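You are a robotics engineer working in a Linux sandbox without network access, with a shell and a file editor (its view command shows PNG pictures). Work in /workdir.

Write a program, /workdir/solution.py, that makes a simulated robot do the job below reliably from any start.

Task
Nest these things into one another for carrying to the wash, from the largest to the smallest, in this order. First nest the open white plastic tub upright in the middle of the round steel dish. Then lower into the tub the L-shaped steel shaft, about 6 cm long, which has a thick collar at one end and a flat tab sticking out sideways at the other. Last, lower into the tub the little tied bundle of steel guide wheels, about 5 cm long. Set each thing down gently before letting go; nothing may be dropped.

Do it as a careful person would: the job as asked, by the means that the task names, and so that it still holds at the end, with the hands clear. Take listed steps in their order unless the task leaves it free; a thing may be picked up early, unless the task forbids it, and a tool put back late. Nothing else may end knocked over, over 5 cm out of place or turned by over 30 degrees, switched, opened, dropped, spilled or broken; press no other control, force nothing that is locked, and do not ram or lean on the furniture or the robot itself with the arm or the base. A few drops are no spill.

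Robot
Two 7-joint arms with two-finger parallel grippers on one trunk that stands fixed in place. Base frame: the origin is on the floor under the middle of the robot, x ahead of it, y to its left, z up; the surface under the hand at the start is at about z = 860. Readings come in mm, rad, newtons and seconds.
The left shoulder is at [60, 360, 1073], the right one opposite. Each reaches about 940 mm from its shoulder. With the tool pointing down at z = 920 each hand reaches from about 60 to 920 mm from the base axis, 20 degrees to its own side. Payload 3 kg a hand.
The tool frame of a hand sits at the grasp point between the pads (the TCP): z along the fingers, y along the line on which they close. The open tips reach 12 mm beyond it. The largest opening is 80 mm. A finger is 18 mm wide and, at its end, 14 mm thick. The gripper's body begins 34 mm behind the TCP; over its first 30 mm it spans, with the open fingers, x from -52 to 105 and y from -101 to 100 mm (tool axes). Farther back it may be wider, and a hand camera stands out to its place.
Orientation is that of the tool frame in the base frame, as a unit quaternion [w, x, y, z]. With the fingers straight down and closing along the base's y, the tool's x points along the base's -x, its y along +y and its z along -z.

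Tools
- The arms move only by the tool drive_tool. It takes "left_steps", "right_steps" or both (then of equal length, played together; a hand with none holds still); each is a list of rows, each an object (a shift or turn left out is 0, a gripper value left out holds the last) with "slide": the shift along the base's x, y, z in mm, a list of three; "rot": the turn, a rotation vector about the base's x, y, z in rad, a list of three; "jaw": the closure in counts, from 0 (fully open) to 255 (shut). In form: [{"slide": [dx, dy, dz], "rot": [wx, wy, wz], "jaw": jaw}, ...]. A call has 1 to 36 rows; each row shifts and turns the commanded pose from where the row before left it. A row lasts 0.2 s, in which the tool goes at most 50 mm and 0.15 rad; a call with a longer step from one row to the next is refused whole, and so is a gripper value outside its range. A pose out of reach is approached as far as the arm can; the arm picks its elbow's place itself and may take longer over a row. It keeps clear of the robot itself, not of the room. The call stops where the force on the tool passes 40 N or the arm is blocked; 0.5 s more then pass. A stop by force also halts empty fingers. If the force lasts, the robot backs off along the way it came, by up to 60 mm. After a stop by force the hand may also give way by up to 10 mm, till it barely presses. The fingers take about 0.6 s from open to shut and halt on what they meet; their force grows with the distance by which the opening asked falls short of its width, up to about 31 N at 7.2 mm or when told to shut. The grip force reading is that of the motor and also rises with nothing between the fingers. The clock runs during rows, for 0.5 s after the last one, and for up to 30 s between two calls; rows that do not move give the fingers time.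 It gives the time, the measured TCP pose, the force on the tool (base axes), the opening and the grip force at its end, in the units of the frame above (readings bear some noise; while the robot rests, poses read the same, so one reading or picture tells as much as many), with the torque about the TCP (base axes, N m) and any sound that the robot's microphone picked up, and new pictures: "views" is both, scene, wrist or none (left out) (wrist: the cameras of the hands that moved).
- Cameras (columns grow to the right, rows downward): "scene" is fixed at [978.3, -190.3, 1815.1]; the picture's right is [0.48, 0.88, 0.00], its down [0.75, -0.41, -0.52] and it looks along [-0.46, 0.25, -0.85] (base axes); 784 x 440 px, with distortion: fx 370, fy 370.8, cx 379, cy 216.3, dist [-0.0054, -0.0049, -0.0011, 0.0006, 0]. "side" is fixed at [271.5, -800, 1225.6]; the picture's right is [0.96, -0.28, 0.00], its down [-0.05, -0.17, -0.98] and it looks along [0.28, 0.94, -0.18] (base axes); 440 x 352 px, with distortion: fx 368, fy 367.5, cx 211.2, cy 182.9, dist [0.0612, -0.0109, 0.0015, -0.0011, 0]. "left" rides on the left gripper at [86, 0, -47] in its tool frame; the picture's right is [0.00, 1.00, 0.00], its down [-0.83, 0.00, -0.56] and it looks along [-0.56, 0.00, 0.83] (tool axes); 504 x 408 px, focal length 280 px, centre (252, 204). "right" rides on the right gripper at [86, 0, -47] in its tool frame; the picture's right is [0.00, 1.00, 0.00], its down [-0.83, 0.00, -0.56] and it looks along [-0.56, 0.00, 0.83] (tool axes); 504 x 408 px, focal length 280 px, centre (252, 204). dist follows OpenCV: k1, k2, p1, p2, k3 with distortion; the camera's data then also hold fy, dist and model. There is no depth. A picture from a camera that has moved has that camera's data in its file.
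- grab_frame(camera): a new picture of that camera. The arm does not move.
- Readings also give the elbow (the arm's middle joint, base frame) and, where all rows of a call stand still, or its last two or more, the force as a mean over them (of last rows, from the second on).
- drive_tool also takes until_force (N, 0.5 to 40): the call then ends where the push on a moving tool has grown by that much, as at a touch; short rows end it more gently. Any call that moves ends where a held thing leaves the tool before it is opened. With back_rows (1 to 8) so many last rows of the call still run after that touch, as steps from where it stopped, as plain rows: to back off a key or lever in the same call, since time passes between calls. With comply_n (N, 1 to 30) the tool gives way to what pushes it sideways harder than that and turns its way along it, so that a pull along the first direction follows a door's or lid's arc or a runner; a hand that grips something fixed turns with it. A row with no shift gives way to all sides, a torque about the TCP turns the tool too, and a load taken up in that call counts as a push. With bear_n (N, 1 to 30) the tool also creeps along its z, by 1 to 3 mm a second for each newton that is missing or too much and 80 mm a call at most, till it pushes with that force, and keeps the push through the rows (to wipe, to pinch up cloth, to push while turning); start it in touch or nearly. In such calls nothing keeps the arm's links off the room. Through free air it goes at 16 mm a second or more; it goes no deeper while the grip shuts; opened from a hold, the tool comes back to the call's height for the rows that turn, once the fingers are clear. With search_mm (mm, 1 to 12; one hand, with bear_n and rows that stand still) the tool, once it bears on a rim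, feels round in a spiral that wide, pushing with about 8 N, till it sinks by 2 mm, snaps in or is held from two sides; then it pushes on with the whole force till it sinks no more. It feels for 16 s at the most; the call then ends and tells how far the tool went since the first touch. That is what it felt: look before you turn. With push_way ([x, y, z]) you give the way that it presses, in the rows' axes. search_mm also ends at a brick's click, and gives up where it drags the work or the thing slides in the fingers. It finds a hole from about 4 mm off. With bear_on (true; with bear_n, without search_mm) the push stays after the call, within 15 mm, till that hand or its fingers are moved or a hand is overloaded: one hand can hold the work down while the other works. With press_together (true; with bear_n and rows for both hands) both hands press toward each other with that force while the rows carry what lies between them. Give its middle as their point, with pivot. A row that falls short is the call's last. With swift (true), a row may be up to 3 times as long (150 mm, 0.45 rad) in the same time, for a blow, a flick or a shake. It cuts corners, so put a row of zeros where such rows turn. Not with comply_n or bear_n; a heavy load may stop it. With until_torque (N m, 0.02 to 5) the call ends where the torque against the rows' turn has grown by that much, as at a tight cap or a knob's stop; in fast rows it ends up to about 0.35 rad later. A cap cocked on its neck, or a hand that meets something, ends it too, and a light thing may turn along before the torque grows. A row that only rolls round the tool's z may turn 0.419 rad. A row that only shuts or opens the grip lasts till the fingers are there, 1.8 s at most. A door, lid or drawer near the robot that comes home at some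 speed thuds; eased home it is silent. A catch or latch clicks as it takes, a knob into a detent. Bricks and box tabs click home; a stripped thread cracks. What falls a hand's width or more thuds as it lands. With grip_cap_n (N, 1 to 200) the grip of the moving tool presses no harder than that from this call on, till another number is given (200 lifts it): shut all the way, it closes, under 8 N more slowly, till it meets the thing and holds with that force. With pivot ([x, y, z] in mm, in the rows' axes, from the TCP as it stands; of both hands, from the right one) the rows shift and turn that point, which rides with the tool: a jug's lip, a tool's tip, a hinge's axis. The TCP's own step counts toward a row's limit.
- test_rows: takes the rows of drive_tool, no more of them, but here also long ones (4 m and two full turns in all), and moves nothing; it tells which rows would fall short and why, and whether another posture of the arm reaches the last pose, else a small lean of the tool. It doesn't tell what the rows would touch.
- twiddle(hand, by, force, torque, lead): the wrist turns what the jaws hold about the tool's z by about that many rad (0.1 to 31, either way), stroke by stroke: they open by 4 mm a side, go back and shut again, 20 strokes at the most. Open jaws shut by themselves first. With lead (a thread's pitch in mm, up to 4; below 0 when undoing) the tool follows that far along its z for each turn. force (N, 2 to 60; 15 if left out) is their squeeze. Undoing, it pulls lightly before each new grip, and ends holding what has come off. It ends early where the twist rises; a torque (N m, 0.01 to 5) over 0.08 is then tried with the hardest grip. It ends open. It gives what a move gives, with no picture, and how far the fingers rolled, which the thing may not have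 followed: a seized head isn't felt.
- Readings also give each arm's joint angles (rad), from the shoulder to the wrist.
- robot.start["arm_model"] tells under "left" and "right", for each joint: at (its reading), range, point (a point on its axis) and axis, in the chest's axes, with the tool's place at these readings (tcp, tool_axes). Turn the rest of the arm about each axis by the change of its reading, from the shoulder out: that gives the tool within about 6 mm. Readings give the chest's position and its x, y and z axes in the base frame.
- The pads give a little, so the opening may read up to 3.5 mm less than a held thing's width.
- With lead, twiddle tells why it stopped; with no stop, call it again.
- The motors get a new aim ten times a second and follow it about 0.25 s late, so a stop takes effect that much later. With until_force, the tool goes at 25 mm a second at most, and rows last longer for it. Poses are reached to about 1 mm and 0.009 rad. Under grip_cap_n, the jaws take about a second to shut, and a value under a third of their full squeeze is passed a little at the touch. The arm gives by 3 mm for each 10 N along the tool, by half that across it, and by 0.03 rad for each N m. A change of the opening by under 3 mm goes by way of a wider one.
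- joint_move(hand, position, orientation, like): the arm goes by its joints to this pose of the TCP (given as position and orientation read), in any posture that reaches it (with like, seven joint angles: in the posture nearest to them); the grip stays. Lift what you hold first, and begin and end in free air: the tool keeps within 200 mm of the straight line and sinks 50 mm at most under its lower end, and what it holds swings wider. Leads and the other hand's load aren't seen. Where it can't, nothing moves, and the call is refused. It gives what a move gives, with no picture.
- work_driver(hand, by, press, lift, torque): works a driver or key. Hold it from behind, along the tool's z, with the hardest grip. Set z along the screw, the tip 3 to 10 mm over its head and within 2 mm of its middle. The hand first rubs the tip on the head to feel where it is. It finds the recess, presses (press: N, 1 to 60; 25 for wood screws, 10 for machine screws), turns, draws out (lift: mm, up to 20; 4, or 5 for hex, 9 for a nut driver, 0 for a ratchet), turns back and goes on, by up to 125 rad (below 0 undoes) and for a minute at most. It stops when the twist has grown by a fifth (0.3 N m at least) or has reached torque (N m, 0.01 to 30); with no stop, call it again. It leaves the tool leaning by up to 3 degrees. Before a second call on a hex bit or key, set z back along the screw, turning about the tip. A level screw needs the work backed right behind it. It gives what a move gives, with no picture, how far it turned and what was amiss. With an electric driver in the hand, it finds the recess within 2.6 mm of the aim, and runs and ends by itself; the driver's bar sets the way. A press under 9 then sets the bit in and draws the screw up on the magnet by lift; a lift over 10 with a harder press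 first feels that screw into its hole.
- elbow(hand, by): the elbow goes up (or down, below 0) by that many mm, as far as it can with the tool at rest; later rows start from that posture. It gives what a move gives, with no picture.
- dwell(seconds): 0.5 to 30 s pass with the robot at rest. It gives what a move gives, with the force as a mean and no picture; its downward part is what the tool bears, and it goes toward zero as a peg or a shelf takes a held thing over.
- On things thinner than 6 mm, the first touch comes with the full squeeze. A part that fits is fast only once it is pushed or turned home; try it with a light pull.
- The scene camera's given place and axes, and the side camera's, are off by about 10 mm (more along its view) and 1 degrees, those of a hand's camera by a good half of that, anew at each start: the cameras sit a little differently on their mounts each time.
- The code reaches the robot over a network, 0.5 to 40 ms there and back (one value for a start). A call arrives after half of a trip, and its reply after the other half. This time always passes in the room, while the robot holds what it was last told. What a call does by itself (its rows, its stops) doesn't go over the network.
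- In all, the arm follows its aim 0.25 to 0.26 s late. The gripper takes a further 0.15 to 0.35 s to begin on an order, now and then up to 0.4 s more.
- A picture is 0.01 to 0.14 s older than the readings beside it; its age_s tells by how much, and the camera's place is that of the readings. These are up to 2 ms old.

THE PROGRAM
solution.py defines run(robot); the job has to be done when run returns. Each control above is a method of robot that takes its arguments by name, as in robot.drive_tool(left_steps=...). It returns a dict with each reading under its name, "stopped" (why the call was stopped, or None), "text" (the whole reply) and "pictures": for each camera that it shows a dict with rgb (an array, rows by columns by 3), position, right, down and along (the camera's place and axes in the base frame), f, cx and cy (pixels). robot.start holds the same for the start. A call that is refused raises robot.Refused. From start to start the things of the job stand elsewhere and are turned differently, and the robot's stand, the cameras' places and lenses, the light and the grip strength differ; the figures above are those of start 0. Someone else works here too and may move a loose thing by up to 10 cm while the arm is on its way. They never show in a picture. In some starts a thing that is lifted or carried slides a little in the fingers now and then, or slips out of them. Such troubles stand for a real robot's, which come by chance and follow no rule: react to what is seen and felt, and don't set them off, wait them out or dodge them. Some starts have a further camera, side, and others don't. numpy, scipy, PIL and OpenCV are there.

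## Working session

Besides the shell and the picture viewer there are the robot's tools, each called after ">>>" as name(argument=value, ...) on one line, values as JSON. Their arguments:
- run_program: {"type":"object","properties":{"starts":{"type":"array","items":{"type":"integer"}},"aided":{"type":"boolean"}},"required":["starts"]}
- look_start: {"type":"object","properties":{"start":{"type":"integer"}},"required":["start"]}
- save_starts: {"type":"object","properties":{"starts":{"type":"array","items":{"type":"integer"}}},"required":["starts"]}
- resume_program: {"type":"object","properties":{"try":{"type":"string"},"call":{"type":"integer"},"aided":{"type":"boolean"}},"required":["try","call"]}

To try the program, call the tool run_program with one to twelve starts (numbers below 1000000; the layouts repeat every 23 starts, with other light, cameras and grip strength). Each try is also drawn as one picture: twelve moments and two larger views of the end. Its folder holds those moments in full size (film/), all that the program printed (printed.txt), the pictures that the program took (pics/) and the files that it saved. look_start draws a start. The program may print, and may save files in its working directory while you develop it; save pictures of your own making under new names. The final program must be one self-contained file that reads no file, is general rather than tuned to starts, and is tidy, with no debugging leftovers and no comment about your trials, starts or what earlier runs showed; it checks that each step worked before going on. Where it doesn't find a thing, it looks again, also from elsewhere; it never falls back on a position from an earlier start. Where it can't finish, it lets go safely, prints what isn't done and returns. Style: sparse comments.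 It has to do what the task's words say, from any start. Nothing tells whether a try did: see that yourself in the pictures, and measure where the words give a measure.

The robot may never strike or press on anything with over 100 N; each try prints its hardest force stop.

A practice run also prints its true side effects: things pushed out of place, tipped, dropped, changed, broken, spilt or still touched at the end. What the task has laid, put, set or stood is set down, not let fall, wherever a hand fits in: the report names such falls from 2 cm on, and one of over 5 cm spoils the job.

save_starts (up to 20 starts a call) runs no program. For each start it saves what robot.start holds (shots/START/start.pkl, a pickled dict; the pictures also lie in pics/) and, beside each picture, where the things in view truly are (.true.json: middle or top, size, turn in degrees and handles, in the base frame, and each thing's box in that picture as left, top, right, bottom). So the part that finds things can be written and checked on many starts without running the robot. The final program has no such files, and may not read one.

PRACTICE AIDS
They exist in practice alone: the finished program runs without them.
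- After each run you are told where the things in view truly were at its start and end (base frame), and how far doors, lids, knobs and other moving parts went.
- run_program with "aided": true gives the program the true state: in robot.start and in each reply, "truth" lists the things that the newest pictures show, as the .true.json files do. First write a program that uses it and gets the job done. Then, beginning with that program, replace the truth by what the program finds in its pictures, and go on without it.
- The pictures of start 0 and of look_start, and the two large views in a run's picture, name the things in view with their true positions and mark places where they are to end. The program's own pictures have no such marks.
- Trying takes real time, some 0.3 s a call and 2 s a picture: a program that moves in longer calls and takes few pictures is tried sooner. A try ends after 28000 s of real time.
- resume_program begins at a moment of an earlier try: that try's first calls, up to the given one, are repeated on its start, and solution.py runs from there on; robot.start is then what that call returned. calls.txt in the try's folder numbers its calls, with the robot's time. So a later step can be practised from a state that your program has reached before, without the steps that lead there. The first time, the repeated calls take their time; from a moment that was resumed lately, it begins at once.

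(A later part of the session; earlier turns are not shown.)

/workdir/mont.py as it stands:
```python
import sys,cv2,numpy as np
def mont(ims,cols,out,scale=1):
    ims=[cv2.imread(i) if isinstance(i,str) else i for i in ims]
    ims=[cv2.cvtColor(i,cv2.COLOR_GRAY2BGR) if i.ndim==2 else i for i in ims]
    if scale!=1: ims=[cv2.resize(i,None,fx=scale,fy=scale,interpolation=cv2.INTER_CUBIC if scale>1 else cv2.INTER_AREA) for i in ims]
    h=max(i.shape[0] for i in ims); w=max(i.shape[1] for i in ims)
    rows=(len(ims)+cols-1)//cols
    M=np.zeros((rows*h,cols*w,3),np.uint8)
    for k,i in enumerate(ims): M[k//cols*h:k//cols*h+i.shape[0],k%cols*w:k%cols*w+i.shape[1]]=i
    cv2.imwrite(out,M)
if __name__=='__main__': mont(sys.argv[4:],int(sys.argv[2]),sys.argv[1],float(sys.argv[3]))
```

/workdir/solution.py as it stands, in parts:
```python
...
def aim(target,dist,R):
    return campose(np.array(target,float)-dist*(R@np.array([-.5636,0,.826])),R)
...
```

>>> run_program(starts=[0], aided=true)

```text
start 0: the program ran to its end; ended at 85 s after 61 calls; force stops 1, the hardest at 44 N; side effects: none; picture: runs/004_start0/film.png
truly, at the start (base frame, mm): screw tub middle [425.0, -8.0, 894.0], turned 23.0 degrees; steel parts dish middle [347.0, 283.0, 881.0], turned -86.0 degrees; flag shaft middle [904.0, -74.0, 869.0], turned -9.0 degrees; tied guide wheels middle [835.0, -70.0, 875.0], turned 97.0 degrees; lifting lever middle [629.0, 521.0, 1044.0], turned to 0.0 degrees (shut 0.0, open 30.0); bagged timing belt middle [677.0, -259.0, 865.0], turned 6.0 degrees; bagged timing belt middle [670.0, -130.0, 865.0], turned 16.0 degrees; bagged timing belt middle [709.0, -177.0, 863.0], turned -22.0 degrees; bagged timing belt top middle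 [731.0, -260.0, 863.0], turned to 0.0 degrees (shut 0.0, open 70.0); bagged timing belt middle [666.0, -58.0, 867.0], turned -11.0 degrees; bagged timing belt top middle [717.0, -116.0, 863.0], turned to 0.0 degrees (shut 0.0, open 70.0); bagged timing belt top middle [753.0, -199.0, 862.0], turned to 0.0 degrees (shut 0.0, open 70.0); bagged guide strips middle [756.0, 169.0, 864.0], turned 14.0 degrees; bagged adjusting bolt middle [723.0, 112.0, 865.0], turned -7.0 degrees; bagged timing belt top middle [718.0, -65.0, 866.0], turned to 0.0 degrees (shut 0.0, open 70.0); bagged guide strips top middle [795.0, 181.0, 862.0], turned to 0.0 degrees (shut 0.0, open 70.0)
truly, at the end (base frame, mm): screw tub middle [422.0, -9.0, 894.0], turned 24.0 degrees; steel parts dish middle [347.0, 283.0, 881.0], turned -86.0 degrees; flag shaft middle [622.0, -13.0, 871.0], turned -2.0 degrees; tied guide wheels middle [602.0, -129.0, 875.0], turned 98.0 degrees; bagged timing belt middle [668.0, -58.0, 867.0], turned -12.0 degrees; socket screw middle [702.0, 9.0, 865.0], turned 71.0 degrees; short adjusting bolt middle [690.0, 10.0, 863.0], turned -112.0 degrees; hex spring post middle [696.0, 3.0, 863.0], turned -109.0 degrees; socket screw middle [702.0, 1.0, 862.0], turned 82.0 degrees; socket screw middle [707.0, -3.0, 862.0], turned 83.0 degrees; short adjusting bolt middle [713.0, 15.0, 864.0], turned 114.0 degrees; socket screw middle [705.0, 22.0, 862.0], turned 113.0 degrees; bagged timing belt top middle [720.0, -65.0, 866.0], turned to 0.0 degrees (shut 0.0, open 70.0); short adjusting bolt middle [708.0, 36.0, 864.0], turned -25.0 degrees; long adjusting screw middle [708.0, 44.0, 866.0], turned -33.0 degrees; long adjusting screw middle [735.0, -21.0, 863.0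], turned -20.0 degrees
truly, parts that move: lifting lever turns from 0 (shut) to 30 (open) degrees: 0 at the start, 0 to 0 on the way, 0 at the end; bagged timing belt top turns from 0 (shut) to 70 (open) degrees: 0 at the start, 0 to 0 on the way, 0 at the end; bagged timing belt top turns from 0 (shut) to 70 (open) degrees: 0 at the start, 0 to 0 on the way, 0 at the end; bagged timing belt top turns from 0 (shut) to 70 (open) degrees: 0 at the start, 0 to 0 on the way, 0 at the end; bagged timing belt top turns from 0 (shut) to 70 (open) degrees: 0 at the start, 0 to 0 on the way, 0 at the end; bagged guide strips top turns from 0 (shut) to 70 (open) degrees: 0 at the start, 0 to 0 on the way, 0 at the end; gauge spindle slides from 0 (shut) to 30 (open) mm: -0 at the start, -0 to -0 on the way, -0 at the end; bagged timing belt top turns from 0 (shut) to 70 (open) degrees: -0 at the start, -0 to -0 on the way, -0 at the end
] [-0.5, 0.9, 1.0] t 57.9
right [ 600.  -144.7 1040. ] -> [ 601.9 -145.8 1041.6] rot err 0.011 [2.058, -0.41, -1.712, 2.142, 0.131, 0.771, -1.349] [0.5, 0.1, -0.1] t 59.0
right [ 644.3 -130.  1040. ] -> [ 644.1 -129.5 1041. ] rot err 0.009 [2.857, -1.035, -1.958, 1.042, -0.536, 2.009, 0.733] [-0.4, 0.2, 0.7] t 62.4
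right [ 644.3 -130.   912.9] -> [ 643.6 -128.1  910.9] rot err 0.01 [2.813, -1.164, -2.016, 1.211, -0.628, 1.794, 0.716] [-0.4, -0.1, -0.7] t 64.1
right [ 644.3 -130.  1040. ] -> [ 644.9 -131.7 1041.4] rot err 0.008 [2.85, -1.045, -1.937, 1.04, -0.555, 2.018, 0.733] [0.0, 0.2, 0.1] t 66.0
right [ 593.9  -14.  1040. ] -> [ 593.1  -13.5 1040. ] rot err 0.005 [2.559, -0.396, -1.854, 2.117, -1.421, 0.744, 1.62] [-0.7, -0.1, -0.5] t 68.7
STOP stopped in row 5 (right hand): the force on the tool passed its limit at 44 N (the readings are from after the stop); the commanded pose is now the measured one
right [593.9 -14.  922.2] -> [595.8 -11.8 939.2] rot err 0.088 [2.63, -0.771, -1.895, 2.093, -1.71, 0.915, 1.71] [-0.9, 0.4, 3.4] t 70.4
right [ 593.9  -14.  1040. ] -> [ 594.1  -15.5 1038.4] rot err 0.019 [2.463, -0.614, -1.684, 2.121, -1.6, 0.929, 1.651] [1.0, 0.2, 0.8] t 71.5
right [ 607.   -36.6 1040. ] -> [ 607.4  -35.1 1042.3] rot err 0.005 [2.227, -1.084, -1.621, 2.136, -1.306, 0.546, 0.19] [0.6, -0.2, 0.4] t 73.7
right [607.  -36.6 922.2] -> [605.5 -35.8 921.8] rot err 0.005 [2.351, -1.138, -1.897, 2.107, -1.592, 0.374, 0.349] [-0.6, -0.5, 0.6] t 75.2
right [ 607.   -36.6 1040. ] -> [ 608.5  -38.1 1040.1] rot err 0.006 [2.224, -1.086, -1.62, 2.136, -1.306, 0.559, 0.188] [-0.7, 0.1, -0.1] t 76.3
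right [ 620.   -28.7 1040. ] -> [ 619.5  -27.6 1041.3] rot err 0.009 [2.379, -1.23, -1.536, 1.873, -0.963, 1.04, -0.553] [-1.1, 0.2, 0.3] t 77.9
right [620.  -28.7 926.5] -> [620.2 -29.2 927.7] rot err 0.007 [2.405, -1.319, -1.721, 1.918, -1.103, 0.888, -0.553] [-0.1, 0.6, 0.3] t 80.2
right [ 620.   -28.7 1040. ] -> [ 618.6  -29.3 1038.8] rot err 0.007 [2.374, -1.227, -1.538, 1.881, -0.977, 1.04, -0.541] [-0.2, -0.2, -0.6] t 81.3
right [ 664.3  -14.  1040. ] -> [ 649.6  -19.  1038.5] rot err 0.685 [2.855, -1.192, -1.63, 1.21, -0.929, 1.752, 0.379] [-0.3, -0.1, -0.4] t 83.8
right [664.3 -14.  907.9] -> [ 649.6  -18.9 1038. ] rot err 0.678 [2.854, -1.216, -1.602, 1.208, -0.955, 1.766, 0.393] [0.4, -0.6, 0.3] t 84.7
right [ 664.3  -14.  1040. ] -> [ 649.5  -19.4 1037.6] rot err 0.679 [2.852, -1.216, -1.604, 1.208, -0.955, 1.766, 0.393] [0.7, 0.4, 0.0] t 85.5
```

```bash
cd /workdir; R=runs/004_start0; cut -c1-200 $R/printed.txt | grep -v '^left_\|chest\|elbow\|orient\|joints allow' | head -50; ls $R/pics/*right.png | tr '\n' ' '; python3 mont.py v/a.png 4 0.9 $(ls $R/pics/*right.png | sed -n 2,9p);  python3 mont.py v/b.png 3 1 $(ls $R/pics/*right.png | sed -n 10,17p)
```

```text
<class 'list'>
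left [ 450  350 1200] -> [ 451.1  352.9 1199.4] rot err 0.003 [0.054, -0.534, -0.03, 2.267, -0.012, 1.405, 0.03] [1.2, -0.3, -0.6] t 1.6
right [ 650 -150 1100] -> [ 650.3 -151.2 1102.5] rot err 0.004 [0.192, 0.222, 0.164, 1.7, -0.04, 1.223, -2.747] [0.4, -0.2, -0.1] t 6.7
right [872.  -79.5 927. ] -> [870.5 -76.6 926. ] rot err 0.005 [0.351, 1.052, 0.03, 0.916, -0.323, 0.815, -2.442] [1.2, -0.3, -1.2] t 8.8
right [882.  -79.5 877. ] -> [882.6 -82.2 878.3] rot err 0.003 [0.342, 1.204, 0.028, 0.764, -0.321, 0.81, -2.456] [0.2, 0.0, -0.2] t 11.4
grip 20.0 31.2 [0.1, 0.3, 0.4] 12.5
right [872.  -79.5 937. ] -> [872.6 -79.8 936.2] rot err 0.01 [0.34, 1.051, 0.044, 0.89, -0.326, 0.845, -2.464] [1.0, -0.4, -1.0] t 14.1
time_s: 15.6
right_position: [872.6, -79.6, 935.9]
right_force: [-0.1, 0.1, -1.1]
right_mean force: [0.17, -0.05, -0.49]
right_torque: [-0.01, 0.03, 0.02]
right_opening: 20.0
right_gripper_force: 31.3
right_joint angles: [0.34, 1.052, 0.044, 0.89, -0.326, 0.845, -2.463]
right [600 -20 940] -> [600.1 -20.8 941.3] rot err 0.005 [0.67, 0.326, -0.094, 2.084, -0.602, 0.471, -1.892] [-0.4, -0.3, -0.2] t 17.7
STOP stopped in row 8 (right hand): the force on the tool changed by as much as was asked; the commanded pose now lies on the row's line, as far along as the tool got
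right [600 -20 870] -> [600.3 -19.7 881.7] rot err 0.005 [0.724, 0.449, -0.164, 2.073, -0.663, 0.363, -1.803] [-0.6, -0.2, -1.6] t 20.9
grip 35.1 0.1 [0.5, 0.1, -0.2] 22.1
right [600 -20 960] -> [600.5 -20.1 960.1] rot err 0.004 [0.672, 0.293, -0.087, 2.075, -0.557, 0.518, -1.939] [0.1, -0.5, 0.0] t 23.0
right [830. -70. 938.] -> [829.1 -70.  936.7] rot err 0.009 [0.393, 1.049, -0.07, 0.81, 0.065, 1.148, -1.346] [0.8, 0.3, -1.5] t 25.7
right [835. -70. 888.] -> [835.4 -69.1 889.7] rot err 0.003 [0.386, 1.15, -0.061, 0.747, 0.061, 1.108, -1.354] [-0.4, 0.2, 0.4] t 28.2
grip 19.2 31.4 [0.1, 0.4, 2.2] 29.4
right [825. -70. 948.] -> [824.3 -71.2 946.1] rot err 0.003 [0.391, 0.998, -0.059, 0.874, 0.054, 1.131, -1.353] [0.7, 0.3, -1.0] t 30.9
time_s: 32.4
right_position: [824.2, -71.3, 947.0]
right_force: [-0.7, -0.6, -0.8]
right_mean force: [-0.05, 0.0, -0.58]
right_torque: [-0.01, -0.04, -0.02]
right_opening: 19.2
right_gripper_force: 30.7
right_joint angles: [0.391, 0.998, -0.059, 0.874, 0.054, 1.131, -1.353]
right [ 600 -130  950] -> [ 602.1 -130.9  950.5] rot err 0.007 [0.517, 0.216, -0.115, 2.166, 0.021, 0.621, -1.306] [0.6, 0.3, -0.5] t 35.0
STOP stopped in row 8 (right hand): the force on the tool changed by as much as was asked; the commanded pose now lies on the row's line, as far along as the tool got
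right [ 600 -130  870] -> [ 600.6 -128.7  890.9] rot err 0.01 [0.501, 0.326, -0.094, 2.19, 0.045, 0.48, -1.309] [0.1, -0.8, 0.3] t 38.3
grip 45.3 0.1 [0.8, 0.5, -0.6] 40.1
right [ 600 -130 1000] -> [ 598.6 -130.4  999.7] rot err 0.005 [0.49, 0.129, -0.089, 2.138, 0.009, 0.737, -1.295] [-0.1, -0.2, -0.5] t 41.3
right [ 500 -130 1050] -> [ 500.7 -129.9 1050.1] rot err 0.005 [0.522, -0.124, -0.04, 2.269, -0.007, 1.0, 0.485] [-0.4, 0.1, 0.4] t 44.4
right [ 573.9 -130.  1040. ] -> [ 572.8 -129.8 1040.7] rot err 0.008 [0.265, -0.073, 0.103, 2.414, -1.169, 0.253, 1.435] [-0.7, -0.2, 0.0] t 46.1
right [ 573.9 -130.   927.2] -> [ 573.5 -128.6  925.6] rot err 0.005 [0.138, 0.194, 0.232, 2.318, -1.808, 0.283, 2.072] [0.1, -0.6, 0.0] t 47.9
right [ 573.9 -130.  1040. ] -> [ 573.3 -131.7 1041.9] rot err 0.002 [0.134, -0.08, 0.23, 2.417, -1.143, 0.251, 1.421] [-0.7, -0.2, -0.8] t 49.0
right [ 587.  -152.6 1040. ] -> [ 587.7 -152.2 1039.4] rot err 0.003 [1.775, -0.422, -1.414, 2.44, 0.358, 0.234, -1.122] [-0.6, -0.1, 0.0] t 52.0
right [ 587.  -152.6  927.2] -> [ 587.2 -151.2  927. ] rot err 0.005 [2.206, -0.611, -1.874, 2.47, 0.318, -0.035, -1.25] [-0.5, -0.2, 0.6] t 53.6
right [ 587.  -152.6 1040. ] -> [ 588.6 -153.9 1040.1] rot err 0.008 [1.768, -0.426, -1.415, 2.438, 0.335, 0.239, -1.096] [0.1, -0.3, 0.3] t 54.8
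right [ 600.  -144.7 1040. ] -> [ 598.6 -145.3 1040.3] rot err 0.003 [2.047, -0.422, -1.7, 2.147, 0.119, 0.775, -1.351] [0.4, 0.1, 0.1] t 56.3
right [ 600.  -144.7  931.5] -> [ 598.9 -144.8  930.4] rot err 0.008 [2.318, -0.569, -2.005, 2.215, -0.009, 0.548, -1.358] [-0.5, 0.9, 1.0] t 57.9
right [ 600.  -144.7 1040. ] -> [ 601.9 -145.8 1041.6] rot err 0.011 [2.058, -0.41, -1.712, 2.142, 0.131, 0.771, -1.349] [0.5, 0.1, -0.1] t 59.0
right [ 644.3 -130.  1040. ] -> [ 644.1 -129.5 1041. ] rot err 0.009 [2.857, -1.035, -1.958, 1.042, -0.536, 2.009, 0.733] [-0.4, 0.2, 0.7] t 62.4
right [ 644.3 -130.   912.9] -> [ 643.6 -128.1  910.9] rot err 0.01 [2.813, -1.164, -2.016, 1.211, -0.628, 1.794, 0.716] [-0.4, -0.1, -0.7] t 64.1
right [ 644.3 -130.  1040. ] -> [ 644.9 -131.7 1041.4] rot err 0.008 [2.85, -1.045, -1.937, 1.04, -0.555, 2.018, 0.733] [0.0, 0.2, 0.1] t 66.0
runs/004_start0/pics/000_right.png runs/004_start0/pics/005_right.png runs/004_start0/pics/007_right.png runs/004_start0/pics/010_right.png runs/004_start0/pics/012_right.png runs/004_start0/pics/021_right.png runs/004_start0/pics/024_right.png runs/004_start0/pics/026_right.png runs/004_start0/pics/028_right.png runs/004_start0/pics/040_right.png runs/004_start0/pics/045_right.png runs/004_start0/pics/050_right.png runs/004_start0/pics/055_right.png runs/004_start0/pics/060_right.png runs/004_start0/pics/064_right.png runs/004_start0/pics/069_right.png runs/004_start0/pics/074_right.png 
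```

View /workdir/v/a.png

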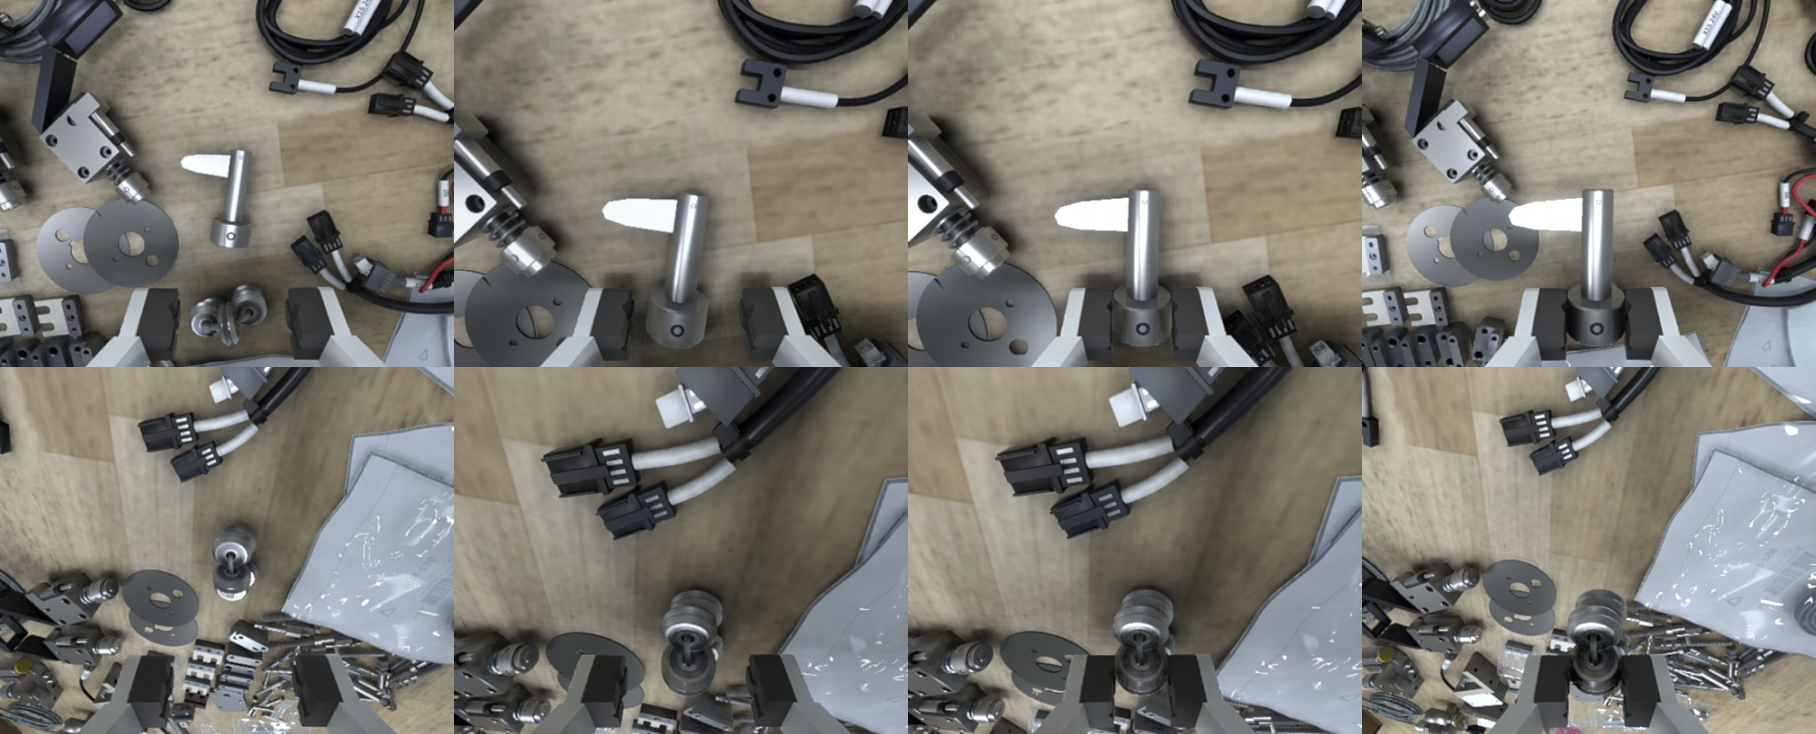

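View /workdir/v/b.png

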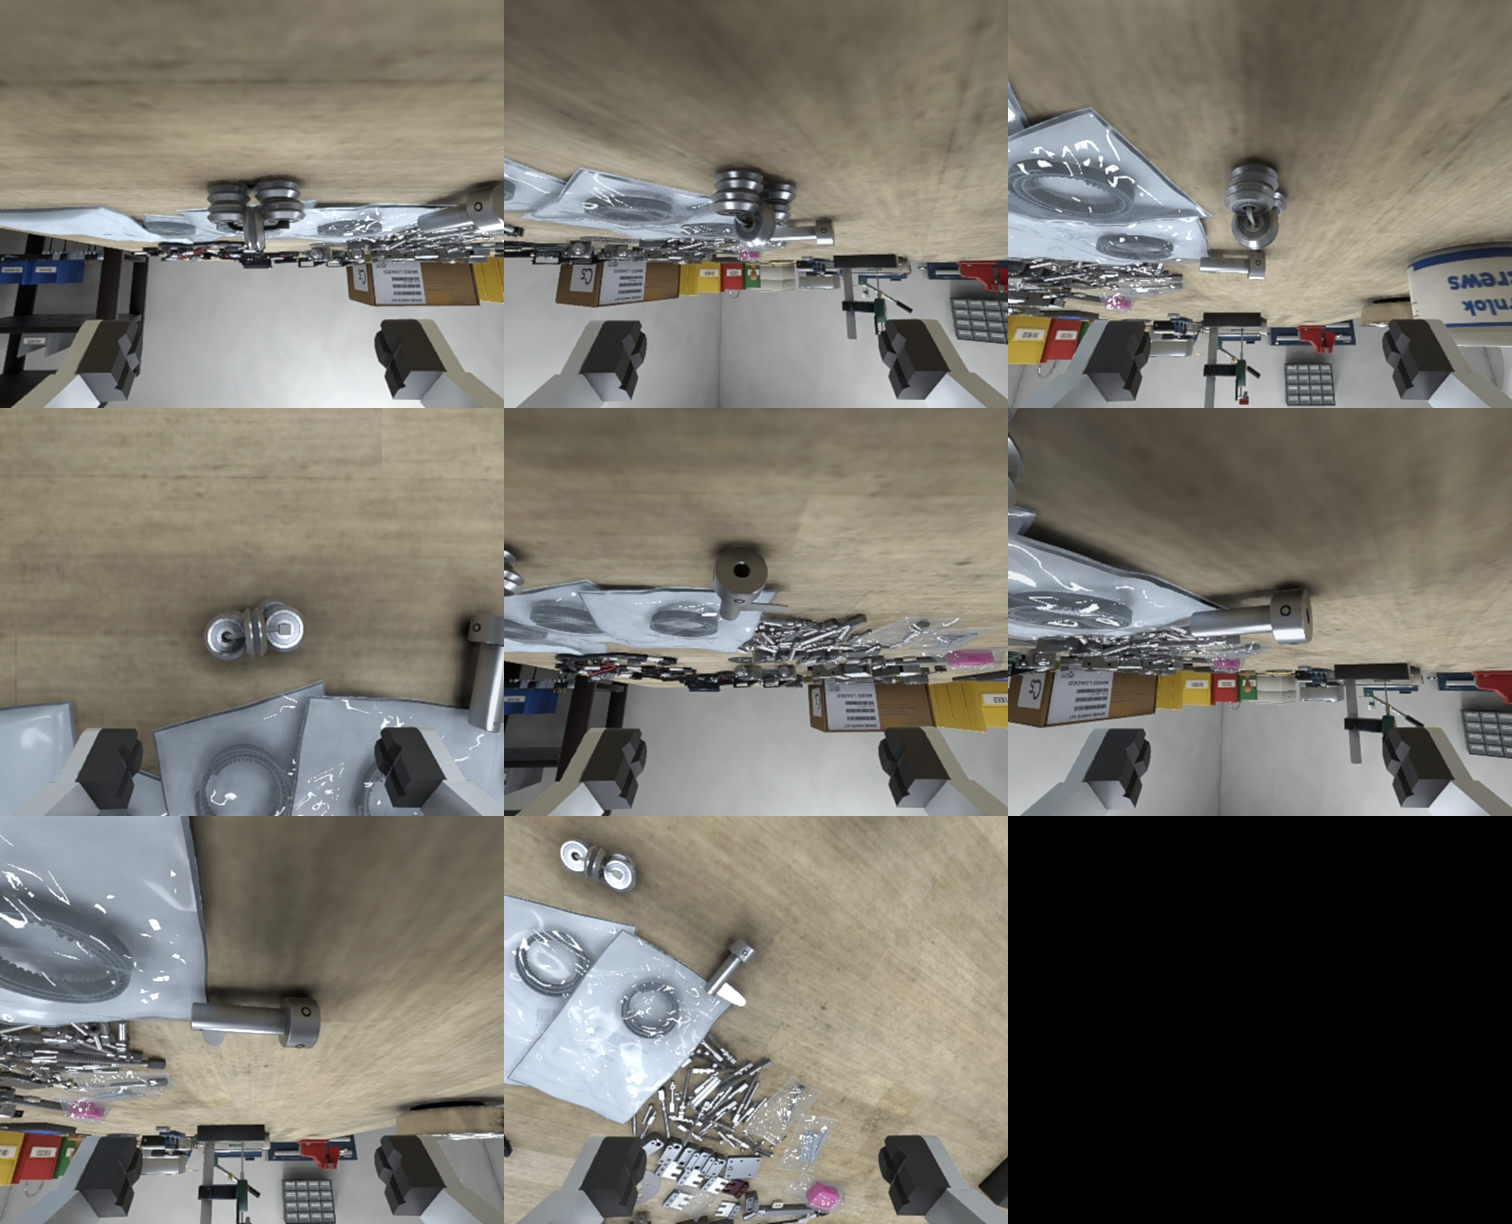

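```bash
cd /workdir; cat > t1.py <<'E'
import pickle,cv2,numpy as np
from mont import mont
ims=[]
for s in range(23):
    d=pickle.load(open(f'shots/{s}/start.pkl','rb'))
    p=d['pictures']['right']; print(s,p['f'],p['cx'],p['cy'],p.get('dist'),p['rgb'].shape,d['pictures']['left']['f'],d['pictures']['scene']['f'],d['right_orientation'])
    if s<20: ims.append(p['rgb'][:,:,::-1])
mont(ims,5,'v/a.png',0.6)
L=pickle.load(open('runs/004_start0/log.pkl','rb'))
c=[]
for i,(x,y) in zip([8,9,10,11],[(255,210),(252,208),(248,205),(255,222)]):
    c.append(L[i][1]['rgb'][y-60:y+60,x-60:x+60,::-1])
mont(c,4,'v/b.png',3.5)
E
python3 t1.py
```

```text
0 279.9 252.0 204.0 None (408, 504, 3) 279.9 370.0 [0.0, 0.0, 1.0, 0.0]
1 279.9 252.0 204.0 None (408, 504, 3) 279.9 426.9 [0.0, 0.0, 1.0, 0.0]
2 279.9 252.0 204.0 None (408, 504, 3) 279.9 397.6 [0.0, 0.0, 1.0, 0.0]
3 279.9 252.0 204.0 None (408, 504, 3) 279.9 394.5 [0.0, 0.0, 1.0, 0.0]
4 279.9 252.0 204.0 None (408, 504, 3) 279.9 455.6 [0.0, 0.0, 1.0, 0.0]
5 279.9 252.0 204.0 None (408, 504, 3) 279.9 604.6 [0.0, 0.0, 1.0, 0.0]
6 279.9 252.0 204.0 None (408, 504, 3) 279.9 604.6 [0.0, 0.0, 1.0, 0.0]
7 279.9 252.0 204.0 None (408, 504, 3) 279.9 405.4 [0.0, 0.0, 1.0, 0.0]
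8 279.9 252.0 204.0 None (408, 504, 3) 279.9 413.4 [0.0, 0.0, 1.0, 0.0]
9 279.9 252.0 204.0 None (408, 504, 3) 279.9 496.2 [0.0, 0.0, 1.0, 0.0]
10 279.9 252.0 204.0 None (408, 504, 3) 279.9 376.9 [0.0, 0.0, 1.0, 0.0]
11 279.9 252.0 204.0 None (408, 504, 3) 279.9 385.8 [0.0, 0.0, 1.0, 0.0]
12 279.9 252.0 204.0 None (408, 504, 3) 279.9 428.6 [0.0, 0.0, 1.0, 0.0]
13 279.9 252.0 204.0 None (408, 504, 3) 279.9 604.6 [0.0, 0.0, 1.0, 0.0]
14 279.9 252.0 204.0 None (408, 504, 3) 279.9 604.6 [0.0, 0.0, 1.0, 0.0]
15 279.9 252.0 204.0 None (408, 504, 3) 279.9 604.6 [0.0, 0.0, 1.0, 0.0]
16 279.9 252.0 204.0 None (408, 504, 3) 279.9 596.2 [0.0, 0.0, 1.0, 0.0]
17 279.9 252.0 204.0 None (408, 504, 3) 279.9 487.6 [0.0, 0.0, 1.0, 0.0]
18 279.9 252.0 204.0 None (408, 504, 3) 279.9 471.4 [0.0, 0.0, 1.0, 0.0]
19 279.9 252.0 204.0 None (408, 504, 3) 279.9 407.5 [0.0, 0.0, 1.0, 0.0]
20 279.9 252.0 204.0 None (408, 504, 3) 279.9 397.5 [0.0, 0.0, 1.0, 0.0]
21 279.9 252.0 204.0 None (408, 504, 3) 279.9 604.6 [0.0, 0.0, 1.0, 0.0]
22 279.9 252.0 204.0 None (408, 504, 3) 279.9 604.6 [0.0, 0.0, 1.0, 0.0]
```

View /workdir/v/a.png

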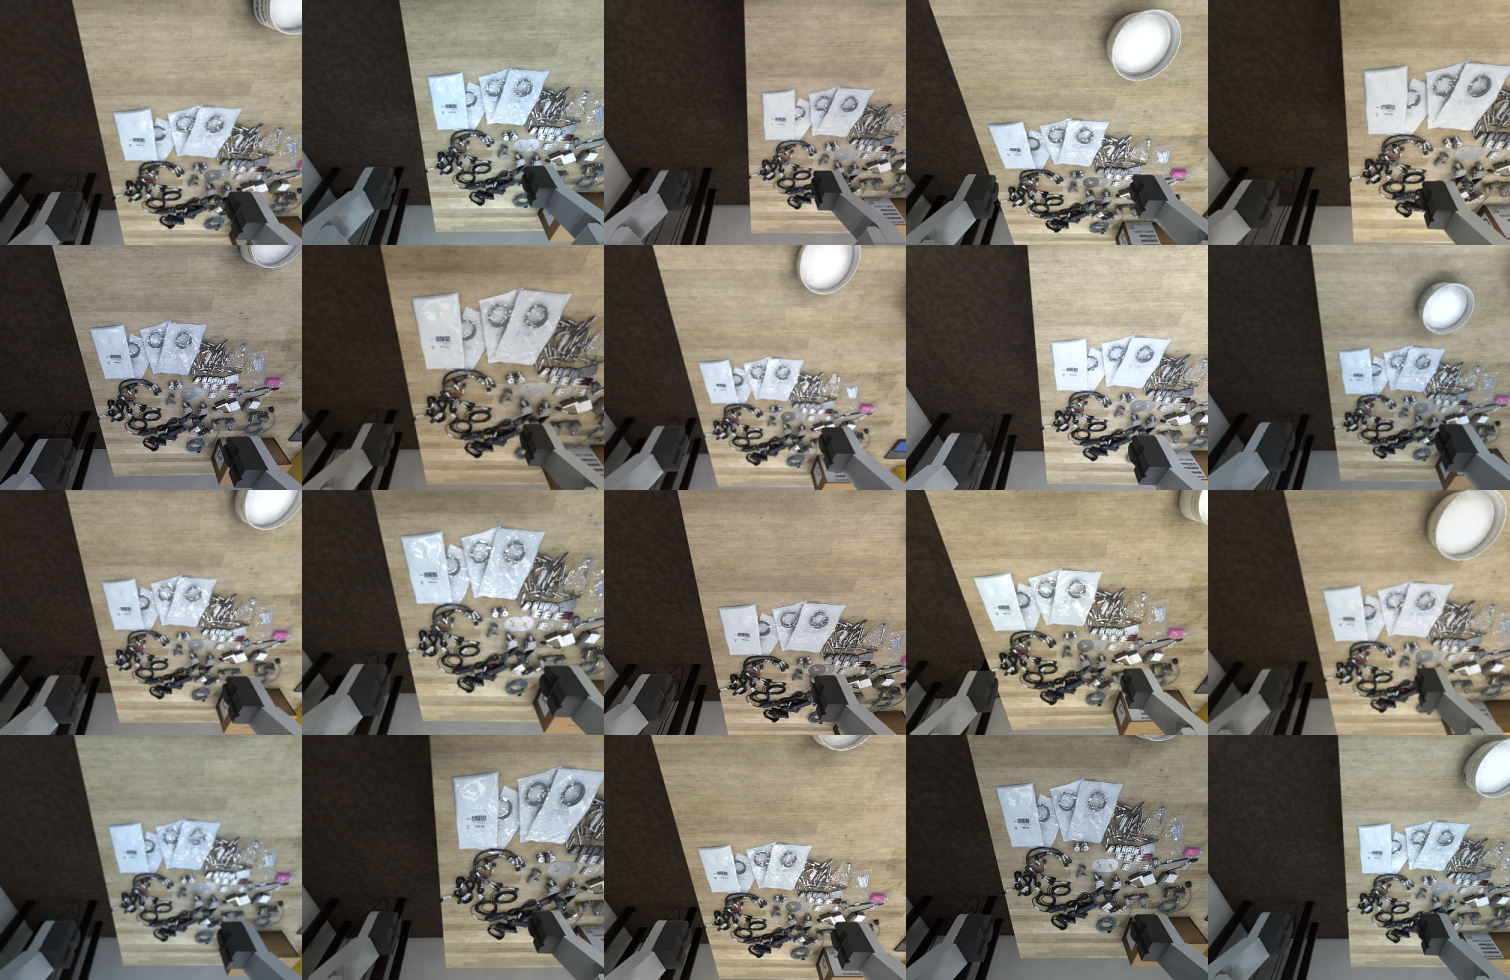

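View /workdir/v/b.png

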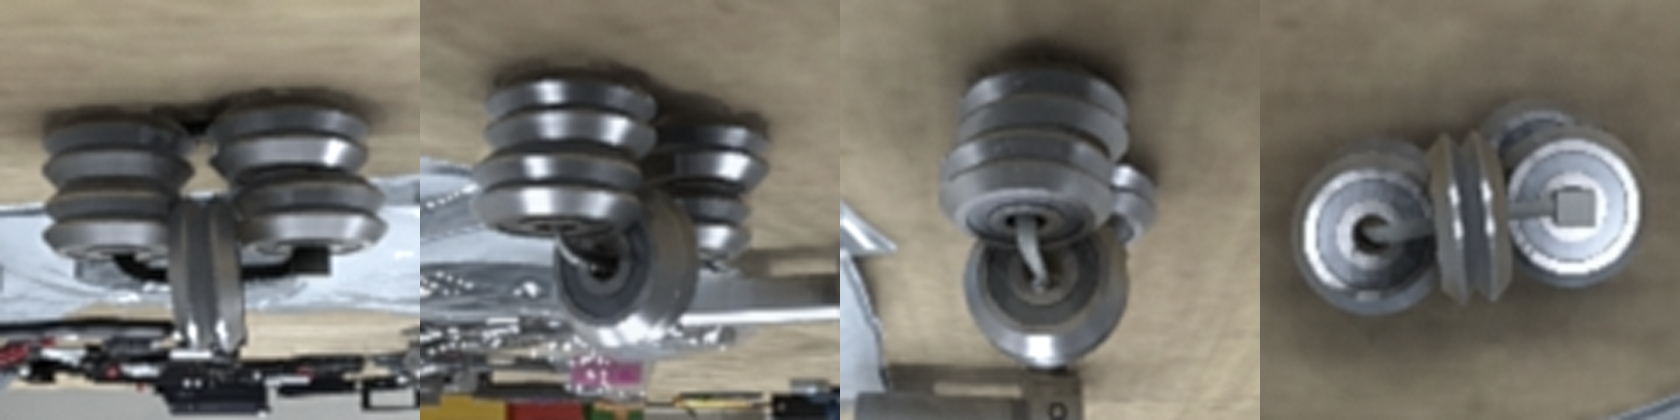

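```bash
cd /workdir; cat > lib1.py <<'E'
import numpy as np, cv2, pickle
from scipy.spatial.transform import Rotation
TABLE=860.
DOWN=np.diag([-1.,1,-1])
def turn(v): return Rotation.from_rotvec(v).as_matrix()
def heading(a): return np.array([np.cos(a),np.sin(a),0.])
def wrap(a): return (a+np.pi)%(2*np.pi)-np.pi
def tool_axes(yaw,lean=(0,0)): return turn([lean[1],-lean[0],0])@turn([0,0,yaw])@DOWN
class Arm:
    def __init__(s,robot,side,log):
        s.robot,s.side,s.log=robot,side,log; s.sign=1 if side=='right' else -1
        s.shoulder=np.array([60,-360.*s.sign,1073]); s.aim=None; s.read(robot.start)
    def read(s,r):
        s.r=r; g=lambda k:r[s.side+'_'+k]
        s.pos=np.array(g('position'),float); q=g('orientation'); s.rot=Rotation.from_quat([*q[1:],q[0]]).as_matrix()
        s.q=np.array(g('joint angles')); s.opening=g('opening'); s.force=np.array(g('force'))
        if s.aim is None or r['stopped'] or np.linalg.norm(s.aim[0]-s.pos)>5:
            z=s.rot[:,2]; lean=z[:2]*np.arccos(min(1,-z[2]))/max(np.hypot(*z[:2]),1e-9)
            flat=turn([lean[1],-lean[0],0]).T@s.rot
            near=s.bearing(s.pos)-s.sign*s.q[6]
            s.aim=(s.pos.copy(),near+wrap(np.arctan2(-flat[1,0],-flat[0,0])-near),lean)
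        return r
    def bearing(s,p): return np.arctan2(p[1]-s.shoulder[1],p[0]-s.shoulder[0])
    def rows(s,pos,yaw,lean,step):
        p0,y0,l0=s.aim; lean=np.array(lean[:2],float); pos=np.array(pos,float)
        n=int(max(1,np.ceil(np.linalg.norm(pos-p0)/step),np.ceil(np.hypot(yaw-y0,np.linalg.norm(lean-l0))/0.14)))
        Rs=[tool_axes(y0+(yaw-y0)*k/n,l0+(lean-l0)*k/n) for k in range(n+1)]
        return [{'slide':((pos-p0)/n).tolist(),'rot':Rotation.from_matrix(b@a.T).as_rotvec().tolist()} for a,b in zip(Rs,Rs[1:])]
    def go(s,pos,yaw=None,lean=None,step=45,gap=None,say=True,**k):
        yaw=s.aim[1] if yaw is None else yaw; lean=s.aim[2] if lean is None else lean
        rows=s.rows(pos,yaw,lean,step)
        if gap is not None: rows[0]['jaw']=int(round(255*(1-gap/80)))
        for i in range(0,len(rows),36):
            r=s.robot.drive_tool(**{s.side+'_steps':rows[i:i+36]},**k)
            if r['stopped']: break
        s.aim=(np.array(pos,float),yaw,np.array(lean[:2],float)); s.read(r)
        if say: print(s.side[0],np.round(pos,1),'err',np.round(s.pos-pos,1),round(np.linalg.norm(Rotation.from_matrix(tool_axes(yaw,lean)@s.rot.T).as_rotvec()),3),s.q.round(2),s.opening,r['time_s'],(r['stopped'] or '')[:90])
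        return r['stopped']
    def grip(s,gap,**k):
        s.read(s.robot.drive_tool(**{s.side+'_steps':[{'jaw':int(round(255*(1-gap/80)))}]},**k)); print('grip',s.opening,s.r[s.side+'_gripper_force'],s.force)
    def look(s,tag,cam=None):
        cam=cam or s.side
        r=s.robot.grab_frame(camera=cam); p=r['pictures'][cam]
        s.log.append(dict(tag=tag,pic=p,r={k:v for k,v in r.items() if k not in('pictures','text')})); return r
def tr(r,n):
    for t in r['truth']:
        if t['name']==n: return t
E
cat lib1.py > solution.py; cat >> solution.py <<'E'
def run(robot):
    log=[]; d=np.radians
    L=Arm(robot,'left',log); A=Arm(robot,'right',log)
    L.go([380,640,1300],0.6,(0,0))
    A.go([310,60,1280],0,(0,0)); r=A.look('survey')
    tub=np.array(tr(r,'screw tub')['centre']); dish=np.array(tr(r,'steel parts dish')['centre'])
    A.go([480,0,1130],0,(0,0)); A.look('cal')
    A.go([560,60,1100],np.pi/2+.3,(0,0)); A.look('cal')
    b=A.bearing([640,80]); A.go([640,80,1130],b+np.pi,(0,0)); A.look('cal')
    b=A.bearing([560,50]); A.go([560,50,1080],b+np.pi,heading(b)*d(25)); A.look('cal')
    b=A.bearing([780,-120]); A.go([780,-120,1070],b+np.pi,heading(b)*d(34)); r=A.look('clutter')
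    sh=np.array(tr(r,'flag shaft')['centre']); wh=np.array(tr(r,'tied guide wheels')['centre'])
    b=A.bearing(sh)
    A.go(np.r_[sh[:2],975]-heading(b)*75,b+np.pi,heading(b)*d(38)); A.look('shaft')
    A.go(np.r_[sh[:2],930]-heading(b)*50,b+np.pi,heading(b)*d(38)); A.look('shaft')
    b=A.bearing(wh)
    A.go(np.r_[wh[:2],950]-heading(b)*45,b+np.pi,heading(b)*d(34)); A.look('wheels')
    b=A.bearing(tub)
    A.go([700,-100,1050])
    A.go(np.r_[tub[:2],1050]-heading(b)*30,b+np.pi/2,(0,0)); A.look('tub')
    A.go(np.r_[tub[:2],970]-heading(b)*48); A.look('tub')
    b=A.bearing(dish)
    A.go(np.r_[tub[:2],1050]-heading(b)*30)
    A.go(np.r_[dish[:2],1050]-heading(b)*48,b+np.pi/2,(0,0)); A.look('dish')
    A.go(np.r_[dish[:2],970]-heading(b)*48); A.look('dish')
    pickle.dump(log,open('log.pkl','wb'))
    print('.'*1500)
E
```

```text
(no output)
```

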